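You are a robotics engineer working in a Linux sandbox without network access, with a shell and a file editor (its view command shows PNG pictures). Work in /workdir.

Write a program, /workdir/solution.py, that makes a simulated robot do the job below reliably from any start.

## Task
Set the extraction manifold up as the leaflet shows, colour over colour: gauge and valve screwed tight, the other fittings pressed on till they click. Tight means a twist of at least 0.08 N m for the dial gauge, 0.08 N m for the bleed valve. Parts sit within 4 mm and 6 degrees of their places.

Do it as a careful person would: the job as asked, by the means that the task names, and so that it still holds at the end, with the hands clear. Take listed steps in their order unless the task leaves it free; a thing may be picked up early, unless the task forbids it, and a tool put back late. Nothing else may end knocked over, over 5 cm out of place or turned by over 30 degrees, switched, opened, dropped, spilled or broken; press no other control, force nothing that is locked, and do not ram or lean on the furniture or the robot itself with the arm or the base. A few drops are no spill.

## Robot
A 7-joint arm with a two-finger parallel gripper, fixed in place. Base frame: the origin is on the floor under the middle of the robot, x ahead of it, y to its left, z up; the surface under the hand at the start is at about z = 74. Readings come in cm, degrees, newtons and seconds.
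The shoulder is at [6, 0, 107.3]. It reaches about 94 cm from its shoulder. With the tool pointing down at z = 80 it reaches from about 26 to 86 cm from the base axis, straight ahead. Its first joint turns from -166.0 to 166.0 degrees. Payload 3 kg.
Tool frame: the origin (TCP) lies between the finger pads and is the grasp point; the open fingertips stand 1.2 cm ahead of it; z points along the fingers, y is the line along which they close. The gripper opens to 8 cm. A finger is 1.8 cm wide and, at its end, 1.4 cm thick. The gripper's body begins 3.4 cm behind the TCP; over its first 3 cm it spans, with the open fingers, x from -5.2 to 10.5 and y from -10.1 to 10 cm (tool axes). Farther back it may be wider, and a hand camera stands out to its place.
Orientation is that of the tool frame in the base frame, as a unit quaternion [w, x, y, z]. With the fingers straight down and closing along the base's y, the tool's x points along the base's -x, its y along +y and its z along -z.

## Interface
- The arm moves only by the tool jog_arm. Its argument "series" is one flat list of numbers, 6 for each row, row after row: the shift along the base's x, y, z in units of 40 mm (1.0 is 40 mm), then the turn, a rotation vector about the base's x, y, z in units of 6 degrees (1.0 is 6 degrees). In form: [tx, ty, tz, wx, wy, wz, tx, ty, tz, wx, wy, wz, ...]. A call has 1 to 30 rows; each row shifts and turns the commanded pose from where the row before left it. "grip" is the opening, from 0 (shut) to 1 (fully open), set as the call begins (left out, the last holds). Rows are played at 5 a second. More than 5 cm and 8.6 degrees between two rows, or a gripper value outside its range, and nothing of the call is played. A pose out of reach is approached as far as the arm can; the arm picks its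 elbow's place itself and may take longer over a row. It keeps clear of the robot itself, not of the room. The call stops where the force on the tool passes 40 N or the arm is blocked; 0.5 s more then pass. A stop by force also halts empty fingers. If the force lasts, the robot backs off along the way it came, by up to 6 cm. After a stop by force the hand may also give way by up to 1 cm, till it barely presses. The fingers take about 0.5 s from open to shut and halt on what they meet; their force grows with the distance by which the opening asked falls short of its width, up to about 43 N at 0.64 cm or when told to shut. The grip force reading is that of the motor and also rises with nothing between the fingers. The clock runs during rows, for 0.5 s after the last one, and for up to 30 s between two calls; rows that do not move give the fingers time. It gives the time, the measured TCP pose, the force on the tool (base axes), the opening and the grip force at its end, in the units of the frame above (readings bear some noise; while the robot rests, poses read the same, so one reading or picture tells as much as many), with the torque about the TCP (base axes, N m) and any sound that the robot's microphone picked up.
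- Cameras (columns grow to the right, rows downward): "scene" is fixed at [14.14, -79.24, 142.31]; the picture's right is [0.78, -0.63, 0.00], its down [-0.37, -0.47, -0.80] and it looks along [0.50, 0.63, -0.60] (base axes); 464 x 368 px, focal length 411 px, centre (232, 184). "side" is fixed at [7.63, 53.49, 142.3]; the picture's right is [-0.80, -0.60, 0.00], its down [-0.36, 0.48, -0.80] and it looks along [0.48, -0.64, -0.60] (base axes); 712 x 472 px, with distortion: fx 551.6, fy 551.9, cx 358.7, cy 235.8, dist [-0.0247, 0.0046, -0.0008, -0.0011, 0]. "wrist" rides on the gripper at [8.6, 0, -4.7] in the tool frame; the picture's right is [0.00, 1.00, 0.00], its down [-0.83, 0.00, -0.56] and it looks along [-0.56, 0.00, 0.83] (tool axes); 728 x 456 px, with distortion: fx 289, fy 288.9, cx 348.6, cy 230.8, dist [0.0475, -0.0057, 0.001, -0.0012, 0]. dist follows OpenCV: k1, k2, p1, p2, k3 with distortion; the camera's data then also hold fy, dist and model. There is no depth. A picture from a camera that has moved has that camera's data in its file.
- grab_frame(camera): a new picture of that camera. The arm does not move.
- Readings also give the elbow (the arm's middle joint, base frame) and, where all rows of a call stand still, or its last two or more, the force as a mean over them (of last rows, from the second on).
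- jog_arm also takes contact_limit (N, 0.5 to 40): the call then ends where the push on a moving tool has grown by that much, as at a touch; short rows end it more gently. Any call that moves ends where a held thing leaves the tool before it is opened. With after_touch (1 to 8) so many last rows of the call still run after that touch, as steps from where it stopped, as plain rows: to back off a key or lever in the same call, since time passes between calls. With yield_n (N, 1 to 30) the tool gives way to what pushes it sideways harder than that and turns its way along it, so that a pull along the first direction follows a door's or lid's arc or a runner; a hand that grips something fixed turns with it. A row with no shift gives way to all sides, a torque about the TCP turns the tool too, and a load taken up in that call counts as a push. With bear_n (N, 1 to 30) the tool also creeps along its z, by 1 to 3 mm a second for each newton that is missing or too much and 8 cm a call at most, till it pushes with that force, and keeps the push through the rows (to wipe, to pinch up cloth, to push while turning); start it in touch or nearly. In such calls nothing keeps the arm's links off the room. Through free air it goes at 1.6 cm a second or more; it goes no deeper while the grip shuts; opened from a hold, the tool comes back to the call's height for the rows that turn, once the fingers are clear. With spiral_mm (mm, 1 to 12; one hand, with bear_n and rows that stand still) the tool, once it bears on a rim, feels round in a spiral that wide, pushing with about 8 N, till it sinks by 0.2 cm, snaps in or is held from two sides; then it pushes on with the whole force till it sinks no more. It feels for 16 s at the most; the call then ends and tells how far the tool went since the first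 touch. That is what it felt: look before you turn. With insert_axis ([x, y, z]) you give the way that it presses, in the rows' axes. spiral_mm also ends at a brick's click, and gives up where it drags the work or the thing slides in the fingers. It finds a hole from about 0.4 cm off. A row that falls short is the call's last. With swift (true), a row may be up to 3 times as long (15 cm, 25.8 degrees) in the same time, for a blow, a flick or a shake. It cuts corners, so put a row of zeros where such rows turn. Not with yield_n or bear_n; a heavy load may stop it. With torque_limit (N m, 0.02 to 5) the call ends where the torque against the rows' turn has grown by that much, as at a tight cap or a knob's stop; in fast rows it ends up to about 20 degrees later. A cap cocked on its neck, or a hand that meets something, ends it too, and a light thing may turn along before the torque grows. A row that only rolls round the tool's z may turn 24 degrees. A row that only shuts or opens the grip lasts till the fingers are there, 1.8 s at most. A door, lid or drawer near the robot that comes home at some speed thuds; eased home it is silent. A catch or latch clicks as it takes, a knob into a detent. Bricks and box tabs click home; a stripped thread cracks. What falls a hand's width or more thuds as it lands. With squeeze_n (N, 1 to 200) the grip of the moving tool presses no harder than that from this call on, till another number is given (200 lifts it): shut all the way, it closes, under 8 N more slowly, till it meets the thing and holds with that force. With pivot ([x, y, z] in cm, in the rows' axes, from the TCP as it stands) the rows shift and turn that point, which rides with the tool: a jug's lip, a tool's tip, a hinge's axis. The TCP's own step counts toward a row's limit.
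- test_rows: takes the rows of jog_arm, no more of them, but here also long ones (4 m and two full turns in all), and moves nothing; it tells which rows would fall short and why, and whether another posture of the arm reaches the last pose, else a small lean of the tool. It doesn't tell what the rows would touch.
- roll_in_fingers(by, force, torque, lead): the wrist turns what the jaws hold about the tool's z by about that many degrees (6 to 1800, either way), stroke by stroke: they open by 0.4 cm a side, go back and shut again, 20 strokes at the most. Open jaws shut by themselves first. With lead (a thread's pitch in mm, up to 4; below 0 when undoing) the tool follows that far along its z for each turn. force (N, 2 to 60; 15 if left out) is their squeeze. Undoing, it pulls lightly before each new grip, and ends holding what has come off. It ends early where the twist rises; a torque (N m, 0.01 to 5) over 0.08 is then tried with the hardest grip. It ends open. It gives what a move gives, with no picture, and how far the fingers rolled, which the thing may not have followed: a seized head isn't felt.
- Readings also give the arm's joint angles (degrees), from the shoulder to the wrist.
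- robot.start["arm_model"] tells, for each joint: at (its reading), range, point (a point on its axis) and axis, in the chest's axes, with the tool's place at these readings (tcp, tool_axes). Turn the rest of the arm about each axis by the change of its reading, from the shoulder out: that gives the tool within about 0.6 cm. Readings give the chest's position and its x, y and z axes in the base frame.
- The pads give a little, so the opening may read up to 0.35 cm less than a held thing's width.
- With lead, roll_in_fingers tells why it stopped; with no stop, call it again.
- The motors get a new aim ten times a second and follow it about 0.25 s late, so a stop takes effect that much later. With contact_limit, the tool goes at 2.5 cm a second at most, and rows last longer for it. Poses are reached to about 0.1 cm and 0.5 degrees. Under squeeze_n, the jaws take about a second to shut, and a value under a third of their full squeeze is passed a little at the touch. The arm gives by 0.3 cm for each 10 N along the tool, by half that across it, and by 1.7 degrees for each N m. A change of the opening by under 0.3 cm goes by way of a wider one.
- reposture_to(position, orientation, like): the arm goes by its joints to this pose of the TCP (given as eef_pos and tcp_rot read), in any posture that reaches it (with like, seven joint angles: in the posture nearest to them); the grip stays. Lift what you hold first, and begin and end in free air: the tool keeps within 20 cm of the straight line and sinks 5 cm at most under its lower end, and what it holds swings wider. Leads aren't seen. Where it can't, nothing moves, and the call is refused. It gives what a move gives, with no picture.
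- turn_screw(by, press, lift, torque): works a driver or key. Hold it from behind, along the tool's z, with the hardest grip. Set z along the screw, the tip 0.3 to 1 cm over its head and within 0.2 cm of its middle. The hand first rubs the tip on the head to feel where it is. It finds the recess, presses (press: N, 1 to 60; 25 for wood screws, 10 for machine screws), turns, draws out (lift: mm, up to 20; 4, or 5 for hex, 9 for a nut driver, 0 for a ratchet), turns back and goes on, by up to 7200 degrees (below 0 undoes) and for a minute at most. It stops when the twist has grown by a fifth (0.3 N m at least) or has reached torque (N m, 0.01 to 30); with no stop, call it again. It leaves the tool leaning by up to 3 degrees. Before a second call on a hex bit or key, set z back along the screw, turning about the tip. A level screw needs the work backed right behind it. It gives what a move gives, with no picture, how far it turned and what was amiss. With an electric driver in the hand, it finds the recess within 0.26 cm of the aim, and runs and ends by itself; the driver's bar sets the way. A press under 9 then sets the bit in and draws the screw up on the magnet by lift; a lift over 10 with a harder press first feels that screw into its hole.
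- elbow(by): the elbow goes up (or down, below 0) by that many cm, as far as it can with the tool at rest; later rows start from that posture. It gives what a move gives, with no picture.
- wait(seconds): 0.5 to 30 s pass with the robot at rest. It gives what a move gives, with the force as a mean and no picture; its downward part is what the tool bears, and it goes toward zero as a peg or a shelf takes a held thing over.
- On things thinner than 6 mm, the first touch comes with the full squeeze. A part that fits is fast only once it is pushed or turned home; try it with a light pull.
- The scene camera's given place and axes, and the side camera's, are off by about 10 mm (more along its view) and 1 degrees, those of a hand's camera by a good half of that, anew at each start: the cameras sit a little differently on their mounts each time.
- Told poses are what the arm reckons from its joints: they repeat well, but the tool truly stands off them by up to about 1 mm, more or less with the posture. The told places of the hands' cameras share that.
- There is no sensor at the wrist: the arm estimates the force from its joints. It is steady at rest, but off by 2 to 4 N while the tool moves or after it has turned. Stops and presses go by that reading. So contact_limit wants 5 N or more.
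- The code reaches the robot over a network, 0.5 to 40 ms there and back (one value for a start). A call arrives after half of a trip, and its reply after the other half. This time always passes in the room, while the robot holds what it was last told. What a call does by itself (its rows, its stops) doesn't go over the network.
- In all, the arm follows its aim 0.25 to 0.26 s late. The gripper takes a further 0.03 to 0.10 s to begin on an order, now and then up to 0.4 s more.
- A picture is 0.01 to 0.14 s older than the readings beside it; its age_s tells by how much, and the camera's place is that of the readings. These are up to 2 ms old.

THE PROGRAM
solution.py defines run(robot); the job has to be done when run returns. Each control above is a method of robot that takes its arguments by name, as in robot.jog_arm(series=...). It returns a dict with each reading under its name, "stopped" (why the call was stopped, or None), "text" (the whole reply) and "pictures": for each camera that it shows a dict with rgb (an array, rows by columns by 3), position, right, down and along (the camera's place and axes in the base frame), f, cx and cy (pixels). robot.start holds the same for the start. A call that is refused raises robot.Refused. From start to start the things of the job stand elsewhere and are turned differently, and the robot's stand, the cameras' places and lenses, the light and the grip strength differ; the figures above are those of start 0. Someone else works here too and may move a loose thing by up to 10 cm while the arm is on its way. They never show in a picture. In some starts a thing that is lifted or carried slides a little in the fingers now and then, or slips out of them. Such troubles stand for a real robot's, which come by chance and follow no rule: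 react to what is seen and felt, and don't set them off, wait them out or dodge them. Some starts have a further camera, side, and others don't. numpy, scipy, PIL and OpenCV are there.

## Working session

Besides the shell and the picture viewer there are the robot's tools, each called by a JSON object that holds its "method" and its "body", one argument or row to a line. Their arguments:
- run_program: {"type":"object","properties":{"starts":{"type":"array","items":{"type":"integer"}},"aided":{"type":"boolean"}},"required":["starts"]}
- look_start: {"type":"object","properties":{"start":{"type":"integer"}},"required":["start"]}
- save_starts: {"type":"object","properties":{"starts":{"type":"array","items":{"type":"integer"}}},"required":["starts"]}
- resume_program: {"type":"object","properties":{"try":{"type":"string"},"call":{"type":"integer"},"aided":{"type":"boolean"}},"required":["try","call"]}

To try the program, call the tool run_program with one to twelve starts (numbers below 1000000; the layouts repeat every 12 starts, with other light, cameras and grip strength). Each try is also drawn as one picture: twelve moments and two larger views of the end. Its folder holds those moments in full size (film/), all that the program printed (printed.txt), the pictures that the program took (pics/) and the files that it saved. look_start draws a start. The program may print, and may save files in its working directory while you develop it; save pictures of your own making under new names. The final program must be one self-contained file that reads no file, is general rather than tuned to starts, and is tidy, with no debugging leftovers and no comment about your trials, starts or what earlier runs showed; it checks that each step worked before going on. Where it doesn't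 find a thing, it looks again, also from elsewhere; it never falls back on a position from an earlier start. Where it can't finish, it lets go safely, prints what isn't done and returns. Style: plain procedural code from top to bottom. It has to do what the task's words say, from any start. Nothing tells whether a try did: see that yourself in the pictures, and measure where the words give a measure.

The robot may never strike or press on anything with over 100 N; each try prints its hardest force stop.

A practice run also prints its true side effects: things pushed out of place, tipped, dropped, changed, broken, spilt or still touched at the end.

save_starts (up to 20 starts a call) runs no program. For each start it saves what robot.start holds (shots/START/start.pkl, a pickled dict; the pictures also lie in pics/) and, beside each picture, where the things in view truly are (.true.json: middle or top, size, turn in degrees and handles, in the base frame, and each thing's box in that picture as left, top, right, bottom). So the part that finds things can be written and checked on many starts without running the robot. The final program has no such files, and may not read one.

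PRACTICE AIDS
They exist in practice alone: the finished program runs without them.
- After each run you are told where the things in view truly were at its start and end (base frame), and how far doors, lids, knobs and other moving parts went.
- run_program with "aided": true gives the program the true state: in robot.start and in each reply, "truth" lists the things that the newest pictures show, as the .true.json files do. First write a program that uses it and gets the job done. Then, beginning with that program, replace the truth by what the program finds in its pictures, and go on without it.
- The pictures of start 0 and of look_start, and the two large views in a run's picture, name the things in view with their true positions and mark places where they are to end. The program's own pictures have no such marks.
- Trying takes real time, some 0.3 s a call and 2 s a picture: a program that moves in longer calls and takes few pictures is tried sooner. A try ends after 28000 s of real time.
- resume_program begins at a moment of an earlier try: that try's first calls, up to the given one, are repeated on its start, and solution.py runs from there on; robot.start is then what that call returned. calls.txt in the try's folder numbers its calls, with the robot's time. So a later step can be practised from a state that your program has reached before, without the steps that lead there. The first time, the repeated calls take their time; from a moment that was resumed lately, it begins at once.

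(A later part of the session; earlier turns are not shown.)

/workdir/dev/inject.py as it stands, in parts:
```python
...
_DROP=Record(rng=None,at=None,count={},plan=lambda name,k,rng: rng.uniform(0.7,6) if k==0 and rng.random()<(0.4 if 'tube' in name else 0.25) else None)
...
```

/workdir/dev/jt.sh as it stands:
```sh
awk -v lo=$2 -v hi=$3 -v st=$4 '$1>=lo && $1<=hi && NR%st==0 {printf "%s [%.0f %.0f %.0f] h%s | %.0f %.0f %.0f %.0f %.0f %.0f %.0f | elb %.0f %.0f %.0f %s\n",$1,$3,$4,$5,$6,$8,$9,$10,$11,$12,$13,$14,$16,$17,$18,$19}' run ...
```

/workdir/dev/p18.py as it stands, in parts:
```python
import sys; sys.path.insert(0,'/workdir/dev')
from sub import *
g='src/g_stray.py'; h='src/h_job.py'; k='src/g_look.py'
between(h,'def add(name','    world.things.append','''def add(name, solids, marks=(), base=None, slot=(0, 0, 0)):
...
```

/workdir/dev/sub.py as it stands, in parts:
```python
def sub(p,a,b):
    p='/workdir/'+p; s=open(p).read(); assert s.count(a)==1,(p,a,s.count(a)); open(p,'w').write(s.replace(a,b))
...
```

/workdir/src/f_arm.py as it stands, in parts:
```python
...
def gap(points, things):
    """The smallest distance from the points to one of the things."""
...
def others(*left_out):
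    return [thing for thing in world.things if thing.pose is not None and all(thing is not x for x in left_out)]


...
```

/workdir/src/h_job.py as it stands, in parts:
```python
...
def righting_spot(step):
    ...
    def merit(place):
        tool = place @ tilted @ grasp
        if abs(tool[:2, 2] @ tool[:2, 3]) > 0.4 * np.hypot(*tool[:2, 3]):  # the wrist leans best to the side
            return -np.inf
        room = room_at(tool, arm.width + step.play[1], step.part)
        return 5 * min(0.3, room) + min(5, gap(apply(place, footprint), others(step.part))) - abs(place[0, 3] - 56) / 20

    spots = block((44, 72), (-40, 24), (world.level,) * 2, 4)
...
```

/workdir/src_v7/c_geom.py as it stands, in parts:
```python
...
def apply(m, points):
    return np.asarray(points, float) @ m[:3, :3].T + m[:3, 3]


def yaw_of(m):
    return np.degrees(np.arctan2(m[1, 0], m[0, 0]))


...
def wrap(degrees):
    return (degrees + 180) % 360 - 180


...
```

{"method": "resume_program", "body": {
  "try": "027_start18",
  "call": 35,
  "aided": true
}}

```text
start 18: the program ran to its end; ended at 238 s after 69 calls; force stops 0; side effects: none; picture: runs/056_start18/film.png
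truly, at the start (base frame, cm): manifold tank middle [56.7, -11.1, 79.7], turned -62.0 degrees; collection rack middle [67.9, 16.5, 78.9], turned -90.0 degrees; tank gasket middle [50.4, 18.9, 74.5], turned -90.0 degrees; manifold lid middle [74.3, -34.6, 77.0], turned -89.0 degrees; red banded tube middle [85.2, 16.8, 78.9], turned -80.0 degrees; yellow banded tube middle [83.7, 25.5, 78.9], turned -80.0 degrees; green banded tube middle [86.0, 12.5, 78.9], turned -80.0 degrees; blue banded tube middle [84.5, 21.1, 78.9], turned -80.0 degrees; dial gauge middle [59.4, -32.6, 77.1], turned -89.0 degrees; bleed valve middle [59.6, -40.4, 76.9], turned -89.0 degrees; hose nipple middle [59.7, -44.8, 77.4], turned -89.0 degrees; port stopper middle [54.3, -49.3, 76.5], turned -89.0 degrees; port stopper middle [59.7, -49.2, 76.5], turned -89.0 degrees; red stopcock middle [53.7, -36.1, 77.2], turned -89.0 degrees; yellow stopcock middle [53.8, -44.9, 77.2], turned -89.0 degrees; green stopcock middle [53.6, -31.7, 77.2], turned -89.0 degrees
truly, at the end (base frame, cm): manifold tank middle [56.7, -11.1, 79.7], turned -62.0 degrees; collection rack middle [56.8, -11.1, 79.9], turned -62.0 degrees; tank gasket middle [50.4, 18.9, 74.5], turned -90.0 degrees; manifold lid middle [74.3, -34.6, 77.0], turned -89.0 degrees; red banded tube middle [85.2, 16.8, 78.9], turned -80.0 degrees; yellow banded tube middle [83.7, 25.5, 78.9], turned -80.0 degrees; green banded tube middle [86.0, 12.5, 78.9], turned -80.0 degrees; blue banded tube middle [84.5, 21.1, 78.9], turned -80.0 degrees; dial gauge middle [59.4, -32.6, 77.1], turned -89.0 degrees; bleed valve middle [59.6, -40.4, 76.9], turned -89.0 degrees; hose nipple middle [59.7, -44.8, 77.4], turned -89.0 degrees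; port stopper middle [54.3, -49.3, 76.5], turned -89.0 degrees; port stopper middle [59.7, -49.2, 76.5], turned -89.0 degrees; red stopcock middle [53.7, -36.1, 77.2], turned -89.0 degrees; yellow stopcock middle [53.8, -44.9, 77.2], turned -89.0 degrees; green stopcock middle [53.6, -31.7, 77.2], turned -89.0 degrees
```

```bash
cd /workdir && cut -c1-190 runs/056_start18/log.txt | grep -v "inspected fit" | head -70
```

```text
[32|58] mount rack
[32|58]  * find_stray rack
[54|101]  * found_lying True [71.7 -2.8 77.4] tilt 99 bear 11 [([71.7, -2.8, 77.3], -79.0, 99)] cpu 13.2
[57|120]    still_ther fit rack 0.53 d [ 0.08 -0.03  0.01 -0.76 -0.07 -0.13] err [ 0.06 -0.03  0.02] yaw -0.2 tilt 99.8/99
[62|127]    g fit rack 0.54 d [ 0.01 -0.03 -0.03 -0.51 -0.03  0.15] err [ 0.03 -0.02 -0.01] yaw -0.1 tilt 100.0/100
[62|127]    g fit rack 0.12 d [-0.03 -0.15  0.01  0.34  1.87  0.26] err [ 0.17 -0.22 -0.46] yaw -2.0 tilt 99.2/100
[62|127]    g fit rack 0.12 d [-0.02  0.11  0.06  0.62  0.3  -0.01] err [ 0.03  0.01 -0.92] yaw -0.4 tilt 98.9/100
[62|127]    g fit rack 0.15 d [-0.09  0.24  0.09  0.62 -0.05  0.5 ] err [-0.07  0.16  0.61] yaw -0.1 tilt 98.9/100
[62|127]  * picked w 4.69 loose heading 103 slant 90 lean 10 room -0.32 [  0.   -13.43]
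[62|127]  * lay_down rack
[62|127]  * righting_spot [68.3   3.33 80.63] heading 207 lean 47 room 0.82 cpu 4.5
[67|148]  * find_stray rack
[71|158]    TRUTH rack [72.3, -2.7, 80.2] -79.0 -> [68.5, 3.2, 78.9] 30.0 0
[75|163]  * likeliest [68.5  3.2 79. ] tilt 1 bear -66 sup 0.99 true ([68.5, 3.2, 78.9], 30.0, 0) cpu 25.5
[77|198]  * untwist [57.9, 42.8, -78.2] -> [-2.7, -37.7, 1.1]
[79|203]    stays fit tank 1.00 d [ 0.    0.    0.03  0.    0.01 -0.03] err [0.03 0.03 0.09] yaw 0.3 tilt 0.0/0
[82|208]    still_ther fit rack 0.92 d [ 0.08 -0.02 -0.04 -0.6  -0.01 -0.05] err [0.04 0.02 0.05] yaw -0.1 tilt 0.1/0
[87|215]    g fit rack 0.99 d [-0.03  0.   -0.02 -0.14  0.08 -0.03] err [ 0.06 -0.06  0.06] yaw -0.1 tilt 0.2/0
[87|215]    picked w 0.99  heading 206 slant 0 lean 0 room 3.8 [ 0.  -0.1]
[91|222]    g fit rack 0.79 d [-0.02 -0.02 -0.02 -0.19 -0.06  0.04] err [-0.02 -0.02  0.01] yaw 0.5 tilt 0.2/0
[93|224]   sink 9.72 lateral [0.08 0.04]
[94|224]    g fit rack 0.82 d [-0.   -0.01 -0.01 -0.15 -0.01  0.01] err [-0.01 -0.02  0.07] yaw 0.5 tilt 0.3/0
[99|237]    TRUTH rack [56.8, -11.1, 89.6] -62.0 -> [56.8, -11.1, 79.9] -62.0 0
[99|237]    in_place fit rack 0.94 d [ 0.04  0.08 -0.03  0.4   0.04  0.15] err [ 0.03 -0.01  0.01] yaw 0.5 tilt 0.4/0
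[99|237]    in_place err [-0.01 -0.06  0.04] yaw 0.3 tilt 0.0/0
```

```bash
cd /workdir && python3 - <<'E'
import sys; sys.path.insert(0,'/workdir/dev')
from sub import *
h='src/h_job.py'
sub(h,'''        return 5 * min(0.3, room) + min(5, gap(apply(place, footprint), others(step.part))) - abs(place[0, 3] - 56) / 20
''','''        handy = abs(place[0, 3] - 56) / 20 + abs(wrap(yaw_of(place) + 120)) / 120
        return 5 * min(0.3, room) + min(5, gap(apply(place, footprint), others(step.part))) - handy
''')
sub(h,'handy = abs(place','awkward = abs(place'); sub(h,'- handy','- awkward')
E
cat > dev/x.py <<'E'

_DROP.plan=lambda name,k,rng: rng.uniform(2.9,4.4) if k==0 and name in ('rack','lid') else None
_steps=leaflet_steps
def leaflet_steps():
    return [s for s in _steps() if s.big]
E
dev/mk.sh dev/log.py dev/inject.py dev/x.py
```

```text
(no output)
```

{"method": "run_program", "body": {
  "starts": [12,13,14,15,16,17,19,20],
  "aided": true
}}

```text
start 12: the program ran to its end; ended at 297 s after 138 calls; force stops 0; side effects: none; picture: runs/057_start12/film.png
truly, at the start (base frame, cm): manifold tank middle [61.6, -10.1, 79.7], turned -110.0 degrees; collection rack middle [69.9, 18.8, 78.9], turned -88.0 degrees; tank gasket middle [56.4, 15.0, 74.5], turned -99.0 degrees; manifold lid middle [70.5, -36.2, 77.0], turned -108.0 degrees; red banded tube middle [85.6, 14.4, 78.9], turned -101.0 degrees; yellow banded tube middle [87.2, 23.1, 78.9], turned -101.0 degrees; green banded tube middle [84.8, 10.1, 78.9], turned -101.0 degrees; blue banded tube middle [86.4, 18.7, 78.9], turned -101.0 degrees; dial gauge middle [55.3, -33.6, 77.1], turned -113.0 degrees; bleed valve middle [52.3, -40.8, 76.9], turned -113.0 degrees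; hose nipple middle [50.6, -44.8, 77.4], turned -113.0 degrees; port stopper middle [43.9, -46.8, 76.5], turned -113.0 degrees; port stopper middle [48.9, -48.9, 76.5], turned -113.0 degrees; red stopcock middle [48.6, -34.5, 77.2], turned -113.0 degrees; yellow stopcock middle [45.2, -42.6, 77.2], turned -113.0 degrees; green stopcock middle [50.3, -30.4, 77.2], turned -113.0 degrees
truly, at the end (base frame, cm): manifold tank middle [61.6, -10.1, 79.7], turned -110.0 degrees; collection rack middle [61.8, -10.0, 79.9], turned -110.0 degrees; tank gasket middle [61.6, -10.0, 85.3], turned -110.0 degrees; manifold lid middle [61.6, -9.9, 86.3], turned -110.0 degrees; red banded tube middle [85.6, 14.4, 78.9], turned -101.0 degrees; yellow banded tube middle [87.2, 23.1, 78.9], turned -101.0 degrees; green banded tube middle [84.8, 10.1, 78.9], turned -101.0 degrees; blue banded tube middle [86.4, 18.7, 78.9], turned -101.0 degrees; dial gauge middle [55.3, -33.6, 77.1], turned -113.0 degrees; bleed valve middle [52.3, -40.8, 76.9], turned -113.0 degrees; hose nipple middle [50.6, -44.8, 77.4], turned -113.0 degrees; port stopper middle [43.9, -46.8, 76.5], turned -113.0 degrees; port stopper middle [48.9, -48.9, 76.5], turned -113.0 degrees; red stopcock middle [48.6, -34.5, 77.2], turned -113.0 degrees; yellow stopcock middle [45.2, -42.6, 77.2], turned -113.0 degrees; green stopcock middle [50.3, -30.4, 77.2], turned -113.0 degrees
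Trouble: the rack slipped out of the fingers.
Trouble: the lid slipped out of the fingers.

start 13: the program ran to its end; ended at 336 s after 161 calls; force stops 0; side effects: none; picture: runs/057_start13/film.png
truly, at the start (base frame, cm): manifold tank middle [54.4, -11.4, 79.7], turned -95.0 degrees; collection rack middle [69.3, 13.5, 78.9], turned -90.0 degrees; tank gasket middle [47.6, 17.5, 74.5], turned -102.0 degrees; manifold lid middle [69.1, -39.2, 77.0], turned -96.0 degrees; red banded tube middle [85.1, 14.2, 78.9], turned -95.0 degrees; yellow banded tube middle [85.9, 22.9, 78.9], turned -95.0 degrees; green banded tube middle [84.7, 9.8, 78.9], turned -95.0 degrees; blue banded tube middle [85.5, 18.5, 78.9], turned -95.0 degrees; dial gauge middle [57.9, -30.2, 77.1], turned -101.0 degrees; bleed valve middle [56.5, -37.8, 76.9], turned -101.0 degrees; hose nipple middle [55.6, -42.1, 77.4], turned -101.0 degrees; port stopper middle [49.5, -45.4, 76.5], turned -101.0 degrees; port stopper middle [54.8, -46.5, 76.5], turned -101.0 degrees; red stopcock middle [51.6, -32.4, 77.2], turned -101.0 degrees; yellow stopcock middle [49.9, -41.0, 77.2], turned -101.0 degrees; green stopcock middle [52.4, -28.1, 77.2], turned -101.0 degrees
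truly, at the end (base frame, cm): manifold tank middle [54.4, -11.4, 79.7], turned -95.0 degrees; collection rack middle [54.5, -11.4, 79.9], turned -95.0 degrees; tank gasket middle [54.4, -11.4, 85.3], turned -95.0 degrees; manifold lid middle [54.3, -11.3, 86.3], turned -96.0 degrees; red banded tube middle [85.1, 14.2, 78.9], turned -95.0 degrees; yellow banded tube middle [85.9, 22.9, 78.9], turned -95.0 degrees; green banded tube middle [84.7, 9.8, 78.9], turned -95.0 degrees; blue banded tube middle [85.5, 18.5, 78.9], turned -95.0 degrees; dial gauge middle [57.9, -30.2, 77.1], turned -101.0 degrees; bleed valve middle [56.5, -37.8, 76.9], turned -101.0 degrees; hose nipple middle [55.6, -42.1, 77.4], turned -101.0 degrees; port stopper middle [49.5, -45.4, 76.5], turned -101.0 degrees; port stopper middle [54.8, -46.5, 76.5], turned -101.0 degrees; red stopcock middle [51.6, -32.4, 77.2], turned -101.0 degrees; yellow stopcock middle [49.9, -41.0, 77.2], turned -101.0 degrees; green stopcock middle [52.4, -28.1, 77.2], turned -101.0 degrees
Trouble: the rack slipped out of the fingers.
Trouble: the lid slipped out of the fingers.

start 14: the program ran to its end; ended at 283 s after 137 calls; force stops 0; side effects: none; picture: runs/057_start14/film.png
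truly, at the start (base frame, cm): manifold tank middle [59.5, -10.9, 79.7], turned -74.0 degrees; collection rack middle [69.1, 14.8, 78.9], turned -90.0 degrees; tank gasket middle [55.0, 19.0, 74.5], turned -102.0 degrees; manifold lid middle [70.9, -38.9, 77.0], turned -94.0 degrees; red banded tube middle [83.9, 11.1, 78.9], turned -84.0 degrees; yellow banded tube middle [83.0, 19.9, 78.9], turned -84.0 degrees; green banded tube middle [84.3, 6.7, 78.9], turned -84.0 degrees; blue banded tube middle [83.4, 15.5, 78.9], turned -84.0 degrees; dial gauge middle [49.2, -28.7, 77.1], turned -71.0 degrees; bleed valve middle [51.7, -36.1, 76.9], turned -71.0 degrees; hose nipple middle [53.1, -40.2, 77.4], turned -71.0 degrees; port stopper middle [49.4, -46.1, 76.5], turned -71.0 degrees; port stopper middle [54.5, -44.4, 76.5], turned -71.0 degrees; red stopcock middle [44.8, -33.8, 77.2], turned -71.0 degrees; yellow stopcock middle [47.6, -42.1, 77.2], turned -71.0 degrees; green stopcock middle [43.4, -29.6, 77.2], turned -71.0 degrees
truly, at the end (base frame, cm): manifold tank middle [59.5, -10.9, 79.7], turned -74.0 degrees; collection rack middle [59.7, -10.8, 79.9], turned -74.0 degrees; tank gasket middle [59.6, -10.9, 85.3], turned -74.0 degrees; manifold lid middle [59.6, -10.8, 86.3], turned -74.0 degrees; red banded tube middle [83.9, 11.1, 78.9], turned -84.0 degrees; yellow banded tube middle [83.0, 19.9, 78.9], turned -84.0 degrees; green banded tube middle [84.3, 6.7, 78.9], turned -84.0 degrees; blue banded tube middle [83.4, 15.5, 78.9], turned -84.0 degrees; dial gauge middle [49.2, -28.7, 77.1], turned -71.0 degrees; bleed valve middle [51.7, -36.1, 76.9], turned -71.0 degrees; hose nipple middle [53.1, -40.2, 77.4], turned -71.0 degrees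; port stopper middle [49.4, -46.1, 76.5], turned -71.0 degrees; port stopper middle [54.5, -44.4, 76.5], turned -71.0 degrees; red stopcock middle [44.8, -33.8, 77.2], turned -71.0 degrees; yellow stopcock middle [47.6, -42.1, 77.2], turned -71.0 degrees; green stopcock middle [43.4, -29.6, 77.2], turned -71.0 degrees
Trouble: the rack slipped out of the fingers.
Trouble: the lid slipped out of the fingers.

start 15: the program ran to its end; ended at 456 s after 190 calls; force stops 0; side effects: none; picture: runs/057_start15/film.png
truly, at the start (base frame, cm): manifold tank middle [59.6, -10.2, 79.7], turned -94.0 degrees; collection rack middle [68.4, 15.3, 78.9], turned -88.0 degrees; tank gasket middle [43.1, 10.4, 74.5], turned -94.0 degrees; manifold lid middle [67.9, -38.7, 77.0], turned -114.0 degrees; red banded tube middle [86.0, 16.9, 78.9], turned -71.0 degrees; yellow banded tube middle [83.0, 25.1, 78.9], turned -71.0 degrees; green banded tube middle [87.5, 12.7, 78.9], turned -71.0 degrees; blue banded tube middle [84.5, 21.0, 78.9], turned -71.0 degrees; dial gauge middle [52.6, -28.2, 77.1], turned -102.0 degrees; bleed valve middle [50.9, -35.8, 76.9], turned -102.0 degrees; hose nipple middle [50.0, -40.1, 77.4], turned -102.0 degrees; port stopper middle [43.8, -43.3, 76.5], turned -102.0 degrees; port stopper middle [49.1, -44.4, 76.5], turned -102.0 degrees; red stopcock middle [46.2, -30.3, 77.2], turned -102.0 degrees; yellow stopcock middle [44.3, -38.9, 77.2], turned -102.0 degrees; green stopcock middle [47.1, -26.0, 77.2], turned -102.0 degrees
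truly, at the end (base frame, cm): manifold tank middle [59.7, -10.2, 79.7], turned -94.0 degrees; collection rack middle [59.8, -10.2, 79.9], turned -94.0 degrees; tank gasket middle [59.7, -10.1, 85.3], turned -94.0 degrees; manifold lid middle [59.6, -10.1, 86.3], turned -94.0 degrees; red banded tube middle [86.0, 16.9, 78.9], turned -71.0 degrees; yellow banded tube middle [83.0, 25.1, 78.9], turned -71.0 degrees; green banded tube middle [87.5, 12.7, 78.9], turned -71.0 degrees; blue banded tube middle [84.5, 21.0, 78.9], turned -71.0 degrees; dial gauge middle [52.6, -28.2, 77.1], turned -102.0 degrees; bleed valve middle [50.9, -35.8, 76.9], turned -102.0 degrees; hose nipple middle [50.0, -40.1, 77.4], turned -102.0 degrees; port stopper middle [43.8, -43.3, 76.5], turned -102.0 degrees; port stopper middle [49.1, -44.4, 76.5], turned -102.0 degrees; red stopcock middle [46.2, -30.3, 77.2], turned -102.0 degrees; yellow stopcock middle [44.3, -38.9, 77.2], turned -102.0 degrees; green stopcock middle [47.1, -26.0, 77.2], turned -102.0 degrees
Trouble: the rack slipped out of the fingers.
Trouble: the lid slipped out of the fingers.

start 16: the program ran to its end; ended at 281 s after 139 calls; force stops 0; side effects: none; picture: runs/057_start16/film.png
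truly, at the start (base frame, cm): manifold tank middle [56.8, -9.4, 79.7], turned -70.0 degrees; collection rack middle [68.5, 17.8, 78.9], turned -93.0 degrees; tank gasket middle [52.9, 16.8, 74.5], turned -73.0 degrees; manifold lid middle [69.6, -37.5, 77.0], turned -117.0 degrees; red banded tube middle [86.1, 16.2, 78.9], turned -77.0 degrees; yellow banded tube middle [84.1, 24.8, 78.9], turned -77.0 degrees; green banded tube middle [87.1, 11.9, 78.9], turned -77.0 degrees; blue banded tube middle [85.1, 20.5, 78.9], turned -77.0 degrees; dial gauge middle [54.9, -29.9, 77.1], turned -103.0 degrees; bleed valve middle [53.1, -37.5, 76.9], turned -103.0 degrees; hose nipple middle [52.1, -41.8, 77.4], turned -103.0 degrees; port stopper middle [45.8, -44.8, 76.5], turned -103.0 degrees; port stopper middle [51.1, -46.1, 76.5], turned -103.0 degrees; red stopcock middle [48.5, -31.9, 77.2], turned -103.0 degrees; yellow stopcock middle [46.4, -40.5, 77.2], turned -103.0 degrees; green stopcock middle [49.5, -27.6, 77.2], turned -103.0 degrees
truly, at the end (base frame, cm): manifold tank middle [56.8, -9.4, 79.7], turned -70.0 degrees; collection rack middle [56.9, -9.5, 79.9], turned -70.0 degrees; tank gasket middle [56.8, -9.4, 85.3], turned -70.0 degrees; manifold lid middle [56.8, -9.4, 86.3], turned -70.0 degrees; red banded tube middle [86.1, 16.2, 78.9], turned -77.0 degrees; yellow banded tube middle [84.1, 24.8, 78.9], turned -77.0 degrees; green banded tube middle [87.1, 11.9, 78.9], turned -77.0 degrees; blue banded tube middle [85.1, 20.5, 78.9], turned -77.0 degrees; dial gauge middle [54.9, -29.9, 77.1], turned -103.0 degrees; bleed valve middle [53.1, -37.5, 76.9], turned -103.0 degrees; hose nipple middle [52.1, -41.8, 77.4], turned -103.0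 degrees; port stopper middle [45.8, -44.8, 76.5], turned -103.0 degrees; port stopper middle [51.1, -46.1, 76.5], turned -103.0 degrees; red stopcock middle [48.5, -31.9, 77.2], turned -103.0 degrees; yellow stopcock middle [46.4, -40.5, 77.2], turned -103.0 degrees; green stopcock middle [49.5, -27.6, 77.2], turned -103.0 degrees
Trouble: the rack slipped out of the fingers.
Trouble: the rack has met the rim of the tank.
Trouble: the lid slipped out of the fingers.

start 17: the program ran to its end; ended at 469 s after 199 calls; force stops 0; side effects: none; picture: runs/057_start17/film.png
truly, at the start (base frame, cm): manifold tank middle [58.2, -11.5, 79.7], turned -109.0 degrees; collection rack middle [69.1, 16.1, 78.9], turned -100.0 degrees; tank gasket middle [44.4, 15.9, 74.5], turned -84.0 degrees; manifold lid middle [71.4, -38.6, 77.0], turned -92.0 degrees; red banded tube middle [86.0, 13.3, 78.9], turned -77.0 degrees; yellow banded tube middle [84.0, 21.9, 78.9], turned -77.0 degrees; green banded tube middle [87.0, 9.0, 78.9], turned -77.0 degrees; blue banded tube middle [85.0, 17.6, 78.9], turned -77.0 degrees; dial gauge middle [58.3, -31.2, 77.1], turned -111.0 degrees; bleed valve middle [55.5, -38.5, 76.9], turned -111.0 degrees; hose nipple middle [53.9, -42.6, 77.4], turned -111.0 degrees; port stopper middle [47.3, -44.7, 76.5], turned -111.0 degrees; port stopper middle [52.3, -46.7, 76.5], turned -111.0 degrees; red stopcock middle [51.7, -32.2, 77.2], turned -111.0 degrees; yellow stopcock middle [48.5, -40.4, 77.2], turned -111.0 degrees; green stopcock middle [53.3, -28.2, 77.2], turned -111.0 degrees
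truly, at the end (base frame, cm): manifold tank middle [58.1, -11.5, 79.7], turned -109.0 degrees; collection rack middle [58.2, -11.5, 79.9], turned -109.0 degrees; tank gasket middle [58.1, -11.4, 85.3], turned -109.0 degrees; manifold lid middle [58.1, -11.4, 86.3], turned -109.0 degrees; red banded tube middle [86.0, 13.3, 78.9], turned -77.0 degrees; yellow banded tube middle [84.0, 21.9, 78.9], turned -77.0 degrees; green banded tube middle [87.0, 9.0, 78.9], turned -77.0 degrees; blue banded tube middle [85.0, 17.6, 78.9], turned -77.0 degrees; dial gauge middle [58.3, -31.2, 77.1], turned -107.0 degrees; bleed valve middle [55.5, -38.5, 76.9], turned -111.0 degrees; hose nipple middle [53.9, -42.6, 77.4], turned -111.0 degrees; port stopper middle [47.3, -44.7, 76.5], turned -111.0 degrees; port stopper middle [52.3, -46.7, 76.5], turned -111.0 degrees; red stopcock middle [51.7, -32.2, 77.2], turned -111.0 degrees; yellow stopcock middle [48.5, -40.4, 77.2], turned -111.0 degrees; green stopcock middle [53.3, -28.2, 77.2], turned -111.0 degrees
Trouble: the rack slipped out of the fingers.
Trouble: the lid slipped out of the fingers.

start 19: the program ran to its end; ended at 198 s after 79 calls; force stops 0; side effects: none; picture: runs/057_start19/film.png
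truly, at the start (base frame, cm): manifold tank middle [55.8, -10.0, 79.7], turned -110.0 degrees; collection rack middle [69.5, 16.3, 78.9], turned -82.0 degrees; tank gasket middle [56.7, 14.4, 74.5], turned -92.0 degrees; manifold lid middle [71.9, -28.9, 77.0], turned -92.0 degrees; red banded tube middle [85.0, 15.0, 78.9], turned -97.0 degrees; yellow banded tube middle [86.1, 23.8, 78.9], turned -97.0 degrees; green banded tube middle [84.5, 10.7, 78.9], turned -97.0 degrees; blue banded tube middle [85.6, 19.4, 78.9], turned -97.0 degrees; dial gauge middle [54.5, -31.8, 77.1], turned -88.0 degrees; bleed valve middle [54.7, -39.6, 76.9], turned -88.0 degrees; hose nipple middle [54.9, -44.0, 77.4], turned -88.0 degrees; port stopper middle [49.6, -48.6, 76.5], turned -88.0 degrees; port stopper middle [55.0, -48.4, 76.5], turned -88.0 degrees; red stopcock middle [48.8, -35.4, 77.2], turned -88.0 degrees; yellow stopcock middle [49.0, -44.2, 77.2], turned -88.0 degrees; green stopcock middle [48.6, -31.0, 77.2], turned -88.0 degrees
truly, at the end (base frame, cm): manifold tank middle [55.8, -10.1, 79.7], turned -110.0 degrees; collection rack middle [75.3, 6.3, 77.3], turned -104.0 degrees; tank gasket middle [56.7, 14.4, 74.5], turned -92.0 degrees; manifold lid middle [71.9, -28.9, 77.0], turned -92.0 degrees; red banded tube middle [85.0, 15.0, 78.9], turned -97.0 degrees; yellow banded tube middle [86.1, 23.8, 78.9], turned -97.0 degrees; green banded tube middle [84.5, 10.7, 78.9], turned -97.0 degrees; blue banded tube middle [85.6, 19.4, 78.9], turned -97.0 degrees; dial gauge middle [54.5, -31.8, 77.1], turned -88.0 degrees; bleed valve middle [54.7, -39.6, 76.9], turned -88.0 degrees; hose nipple middle [54.9, -44.0, 77.4], turned -88.0 degrees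; port stopper middle [49.6, -48.6, 76.5], turned -88.0 degrees; port stopper middle [55.0, -48.4, 76.5], turned -88.0 degrees; red stopcock middle [48.8, -35.4, 77.2], turned -88.0 degrees; yellow stopcock middle [49.0, -44.2, 77.2], turned -88.0 degrees; green stopcock middle [48.6, -31.0, 77.2], turned -88.0 degrees
Trouble: the rack slipped out of the fingers.
Trouble: the hand met something on its way.
Trouble: the hand met something on its way.
Trouble: the hand met something on its way.
Trouble: the hand met something on its way.
Trouble: the hand met something on its way.
Trouble: the hand met something on its way.
Stopped: the rack could not be put in its place. Not done: rack, gasket, lid.

start 20: the program ran to its end; ended at 286 s after 139 calls; force stops 0; side effects: none; picture: runs/057_start20/film.png
truly, at the start (base frame, cm): manifold tank middle [61.6, -9.9, 79.7], turned -63.0 degrees; collection rack middle [68.3, 14.1, 78.9], turned -86.0 degrees; tank gasket middle [55.0, 18.2, 74.5], turned -85.0 degrees; manifold lid middle [64.9, -38.8, 77.0], turned -92.0 degrees; red banded tube middle [86.8, 12.7, 78.9], turned -78.0 degrees; yellow banded tube middle [84.9, 21.3, 78.9], turned -78.0 degrees; green banded tube middle [87.7, 8.4, 78.9], turned -78.0 degrees; blue banded tube middle [85.8, 17.0, 78.9], turned -78.0 degrees; dial gauge middle [49.4, -27.2, 77.1], turned -81.0 degrees; bleed valve middle [50.5, -34.9, 76.9], turned -81.0 degrees; hose nipple middle [51.2, -39.3, 77.4], turned -81.0 degrees; port stopper middle [46.5, -44.4, 76.5], turned -81.0 degrees; port stopper middle [51.8, -43.6, 76.5], turned -81.0 degrees; red stopcock middle [44.1, -31.4, 77.2], turned -81.0 degrees; yellow stopcock middle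 [45.4, -40.1, 77.2], turned -81.0 degrees; green stopcock middle [43.5, -27.1, 77.2], turned -81.0 degrees
truly, at the end (base frame, cm): manifold tank middle [61.6, -9.9, 79.7], turned -63.0 degrees; collection rack middle [61.6, -10.0, 79.9], turned -63.0 degrees; tank gasket middle [61.6, -10.0, 85.3], turned -63.0 degrees; manifold lid middle [61.6, -10.1, 86.3], turned -63.0 degrees; red banded tube middle [86.8, 12.7, 78.9], turned -78.0 degrees; yellow banded tube middle [84.9, 21.3, 78.9], turned -78.0 degrees; green banded tube middle [87.7, 8.4, 78.9], turned -78.0 degrees; blue banded tube middle [85.8, 17.0, 78.9], turned -78.0 degrees; dial gauge middle [49.4, -27.2, 77.1], turned -81.0 degrees; bleed valve middle [50.5, -34.9, 76.9], turned -81.0 degrees; hose nipple middle [51.2, -39.3, 77.4], turned -81.0 degrees; port stopper middle [46.5, -44.4, 76.5], turned -81.0 degrees; port stopper middle [51.8, -43.6, 76.5], turned -81.0 degrees; red stopcock middle [44.1, -31.4, 77.2], turned -81.0 degrees; yellow stopcock middle [45.4, -40.1, 77.2], turned -81.0 degrees; green stopcock middle [43.5, -27.1, 77.2], turned -81.0 degrees
Trouble: the rack slipped out of the fingers.
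Trouble: the lid slipped out of the fingers.
```

```bash
cd /workdir && for s in 12 13 14 15 16 17 20; do echo == $s; grep "likeliest\|found_lying\|righting\| ! \|picked.*loose\|short" runs/057_start$s/log.txt | cut -c1-150; done; echo == 19; grep -v "inspected fit" runs/057_start19/log.txt | awk '/DROP/{f=1} f' | cut -c1-170 | head -30; bash dev/jt.sh 057_start19 58 70 1
```

```text
== 12
[37|72]  ! bring rack the rack slipped out of the fingers
[45|87]  * likeliest [63.8 -2.9 90.4] tilt 0 bear 140 sup 0.88 true ([63.8, -2.9, 90.4], -104.0, 0) cpu 32.2
[104|208]  ! bring lid the lid slipped out of the fingers
[110|219]  * likeliest [ 70.3 -35.7  76.9] tilt 0 bear -53 sup 0.91 true ([70.3, -35.8, 77.0], -108.0, 0) cpu 36.2
== 13
[37|71]  ! bring rack the rack slipped out of the fingers
[67|134]  * likeliest [59.8 -2.2 90.4] tilt 0 bear -101 sup 0.94 true ([59.9, -2.2, 90.4], -93.0, 0) cpu 30.3
[126|252]  ! bring lid the lid slipped out of the fingers
[131|261]  * short w 11 (row 11: the arm is stretched; short by 0.3 cm and 7.0 degrees) [-24.6, 60.3, -28.4, 25.0, 13.5, 113.8, -33.4]
[132|262]  * short w 1 (row 1: the arm is stretched; short by 0.3 cm and 3.0 degrees) [-24.7, 59.6, -28.1, 26.2, 14.3, 113.9, -30.0]
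[133|262]  * likeliest [ 69.  -38.8  76.8] tilt 0 bear -68 sup 0.95 true ([69.0, -38.7, 77.0], -96.0, 0) cpu 32.5
== 14
[37|66]  ! bring rack the rack slipped out of the fingers
[43|76]  * likeliest [62.  -4.1 90.4] tilt 0 bear -18 sup 1.0 true ([62.1, -4.1, 90.4], -78.0, 0) cpu 32.4
[102|194]  ! bring lid the lid slipped out of the fingers
[108|204]  * likeliest [ 69.4 -35.4  77. ] tilt 0 bear -29 sup 0.95 true ([69.4, -35.4, 77.0], -91.0, 0) cpu 32.7
== 15
[37|71]  ! bring rack the rack slipped out of the fingers
[59|110]  * found_lying True [48.9 13.  77.8] tilt 128 bear 111 [([48.9, 13.0, 77.7], -165.0, 128)] cpu 47.7
[69|158]  * picked w 4.69 loose heading 184 slant 90 lean 39 room 1.85 [  0.   -31.11]
[69|158]  * righting_spot [64.   12.72 80.54] heading -11 lean 47 room 0.75 cpu 5.5
[84|200]  * likeliest [63.9 11.4 78.8] tilt 1 bear -73 sup 0.99 true ([63.9, 11.4, 78.9], 5.0, 0) cpu 28.6
[96|250]  * likeliest [61.6 20.7 78.9] tilt 1 bear -69 sup 1.0 true ([61.6, 20.7, 78.9], 4.0, 0) cpu 24.3
[157|370]  ! bring lid the lid slipped out of the fingers
[163|379]  * likeliest [ 62.1 -23.8  83. ] tilt 52 bear -94 sup 0.92 true ([62.1, -23.9, 83.1], -94.0, 52) cpu 25.6
== 16
[37|69]  ! bring rack the rack slipped out of the fingers
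[43|79]  * likeliest [66.2  5.9 79.3] tilt 9 bear 8 sup 0.96 true ([66.2, 5.8, 79.4], -82.0, 8) cpu 30.8
[58|126]  ! attempt rack the rack has met the rim of the tank
[107|201]  ! bring lid the lid slipped out of the fingers
[113|211]  * likeliest [ 60.4 -16.3  86.2] tilt 0 bear -63 sup 0.96 true ([60.3, -16.4, 86.3], -83.0, 0) cpu 35.0
== 17
[37|68]  ! bring rack the rack slipped out of the fingers
[63|113]  * found_lying True [53.5  7.8 77.4] tilt 97 bear 151 [([53.6, 7.7, 77.6], -119.0, 97)] cpu 52.6
[71|158]  * picked w 4.39 loose heading -41 slant 70 lean 25 room 1.28 [ 0.   -2.21]
[71|158]  * righting_spot [62.92 17.87 84.  ] heading -76 lean 47 room 2.66 cpu 5.3
[83|188]  * likeliest [63.3 17.3 78.8] tilt 0 bear -2 sup 1.0 true ([63.3, 17.3, 78.9], -150.0, 0) cpu 30.8
[144|309]  ! bring lid the lid slipped out of the fingers
[150|318]  * likeliest [ 67.4 -24.9  77.6] tilt 14 bear -11 sup 0.97 true ([67.4, -24.9, 77.8], -101.0, 13) cpu 30.0
[159|366]  * picked w 3.2 loose heading 189 slant 0 lean 14 room 2.22 [0.  0.3]
[171|394]  * likeliest [ 71.5 -38.5  76.7] tilt 1 bear -23 sup 0.92 true ([71.5, -38.6, 77.0], -91.0, 0) cpu 28.4
== 20
[37|64]  ! bring rack the rack slipped out of the fingers
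[43|74]  * likeliest [68.3 14.2 79. ] tilt 0 bear -140 sup 0.92 true ([68.4, 14.1, 78.9], -86.0, 0) cpu 31.1
[104|195]  ! bring lid the lid slipped out of the fingers
[110|206]  * likeliest [ 63.5 -40.4  77. ] tilt 1 bear -2 sup 0.93 true ([63.4, -40.4, 77.0], -87.0, 0) cpu 35.7
== 19
[32|62]  * DROP rack 3.4
[34|64]    jog_arm None ['heard: thud'] F [-0.8, 2.2, 1.3] w 1.98 []
[34|64]  * width 0.99 -> 1.98
[35|66]  * width 1.98 -> 0.0
[35|66]  ! bring rack the rack slipped out of the fingers
[35|66]  * find_stray rack
[37|69]    TRUTH rack [69.6, 16.3, 81.9] -82.0 -> [75.1, 6.5, 77.3] -103.0 99
[57|105]  * found_lying True [75.2  6.5 77.4] tilt 99 bear -13 [([75.1, 6.5, 77.3], -103.0, 99)] cpu 14.7
[60|128]    still_ther fit rack 0.56 d [ 0.04 -0.03  0.01 -0.57 -0.04 -0.14] err [ 0.02 -0.08  0.09] yaw -0.4 tilt 99.7/99
[66|135]    g fit rack 0.62 d [-0.01  0.06  0.   -0.08 -0.02  0.01] err [-0.02 -0.03  0.03] yaw -0.3 tilt 99.7/99
[66|135]  * picked w 4.68 loose heading 71 slant 90 lean 10 room -0.99 [  0.   -13.48]
[66|135]  * lay_down rack
[66|135]  * righting_spot [ 43.85 -15.    80.88] heading 19 lean 47 room 1.05 cpu 5.9
[68|148]    jog_arm stopped in row 2: the force on the tool changed by as much as was asked; the commanded pose now lies on the row's line, as far along as the tool got [
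[68|148]  ! lay_down rack the hand met something on its way
[68|148]  * lay_down rack
[68|148]  * righting_spot [ 43.85 -15.    80.88] heading 19 lean 47 room 1.05 cpu 5.5
[69|154]    jog_arm stopped in row 1: the force on the tool changed by as much as was asked; the commanded pose now lies on the row's line, as far along as the tool got [
[69|154]  ! lay_down rack the hand met something on its way
[69|154]  * lay_down rack
[69|154]  * righting_spot [ 43.85 -15.    80.88] heading 19 lean 47 room 1.05 cpu 5.5
[70|161]    jog_arm stopped in row 1: the force on the tool changed by as much as was asked; the commanded pose now lies on the row's line, as far along as the tool got [
[70|161]  ! lay_down rack the hand met something on its way
[70|161]  * lay_down rack
[70|161]  * righting_spot [ 43.85 -15.    80.88] heading 19 lean 47 room 1.05 cpu 5.4
[71|168]    jog_arm stopped in row 1: the force on the tool changed by as much as was asked; the commanded pose now lies on the row's line, as far along as the tool got [
[71|168]  ! lay_down rack the hand met something on its way
[71|168]  * lay_down rack
[71|168]  * righting_spot [ 43.85 -15.    80.88] heading 19 lean 47 room 1.05 cpu 4.9
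[72|173]    jog_arm stopped in row 1: the force on the tool changed by as much as was asked; the commanded pose now lies on the row's line, as far along as the tool got [
58 [74 7 90] h71 | 14 39 -11 86 11 65 -78 | elb 32 5 127 
59 [74 7 85] h71 | 14 44 -12 86 12 60 -79 | elb 33 5 125 
61 [74 7 84] h71 | 14 44 -11 86 13 60 -79 | elb 33 5 124 
62 [73 7 81] h71 | 14 47 -10 87 13 56 -79 | elb 34 5 123 
63 [73 7 81] h71 | 14 46 -10 87 13 56 -79 | elb 34 5 123 
64 [73 7 81] h71 | 14 46 -10 87 13 56 -79 | elb 34 5 123 
65 [74 7 84] h71 | 14 45 -11 86 12 60 -78 | elb 34 5 124 
67 [44 -15 95] h19 | 24 -12 -31 154 -70 58 45 | elb 8 -4 140 
68 [44 -15 92] h18 | 24 -6 -31 154 -72 54 50 | elb 11 -3 140 
69 [44 -15 92] h18 | 24 -6 -31 154 -72 54 50 | elb 11 -2 140 
70 [44 -15 92] h19 | 23 -6 -31 154 -73 53 50 | elb 11 -2 140 
```

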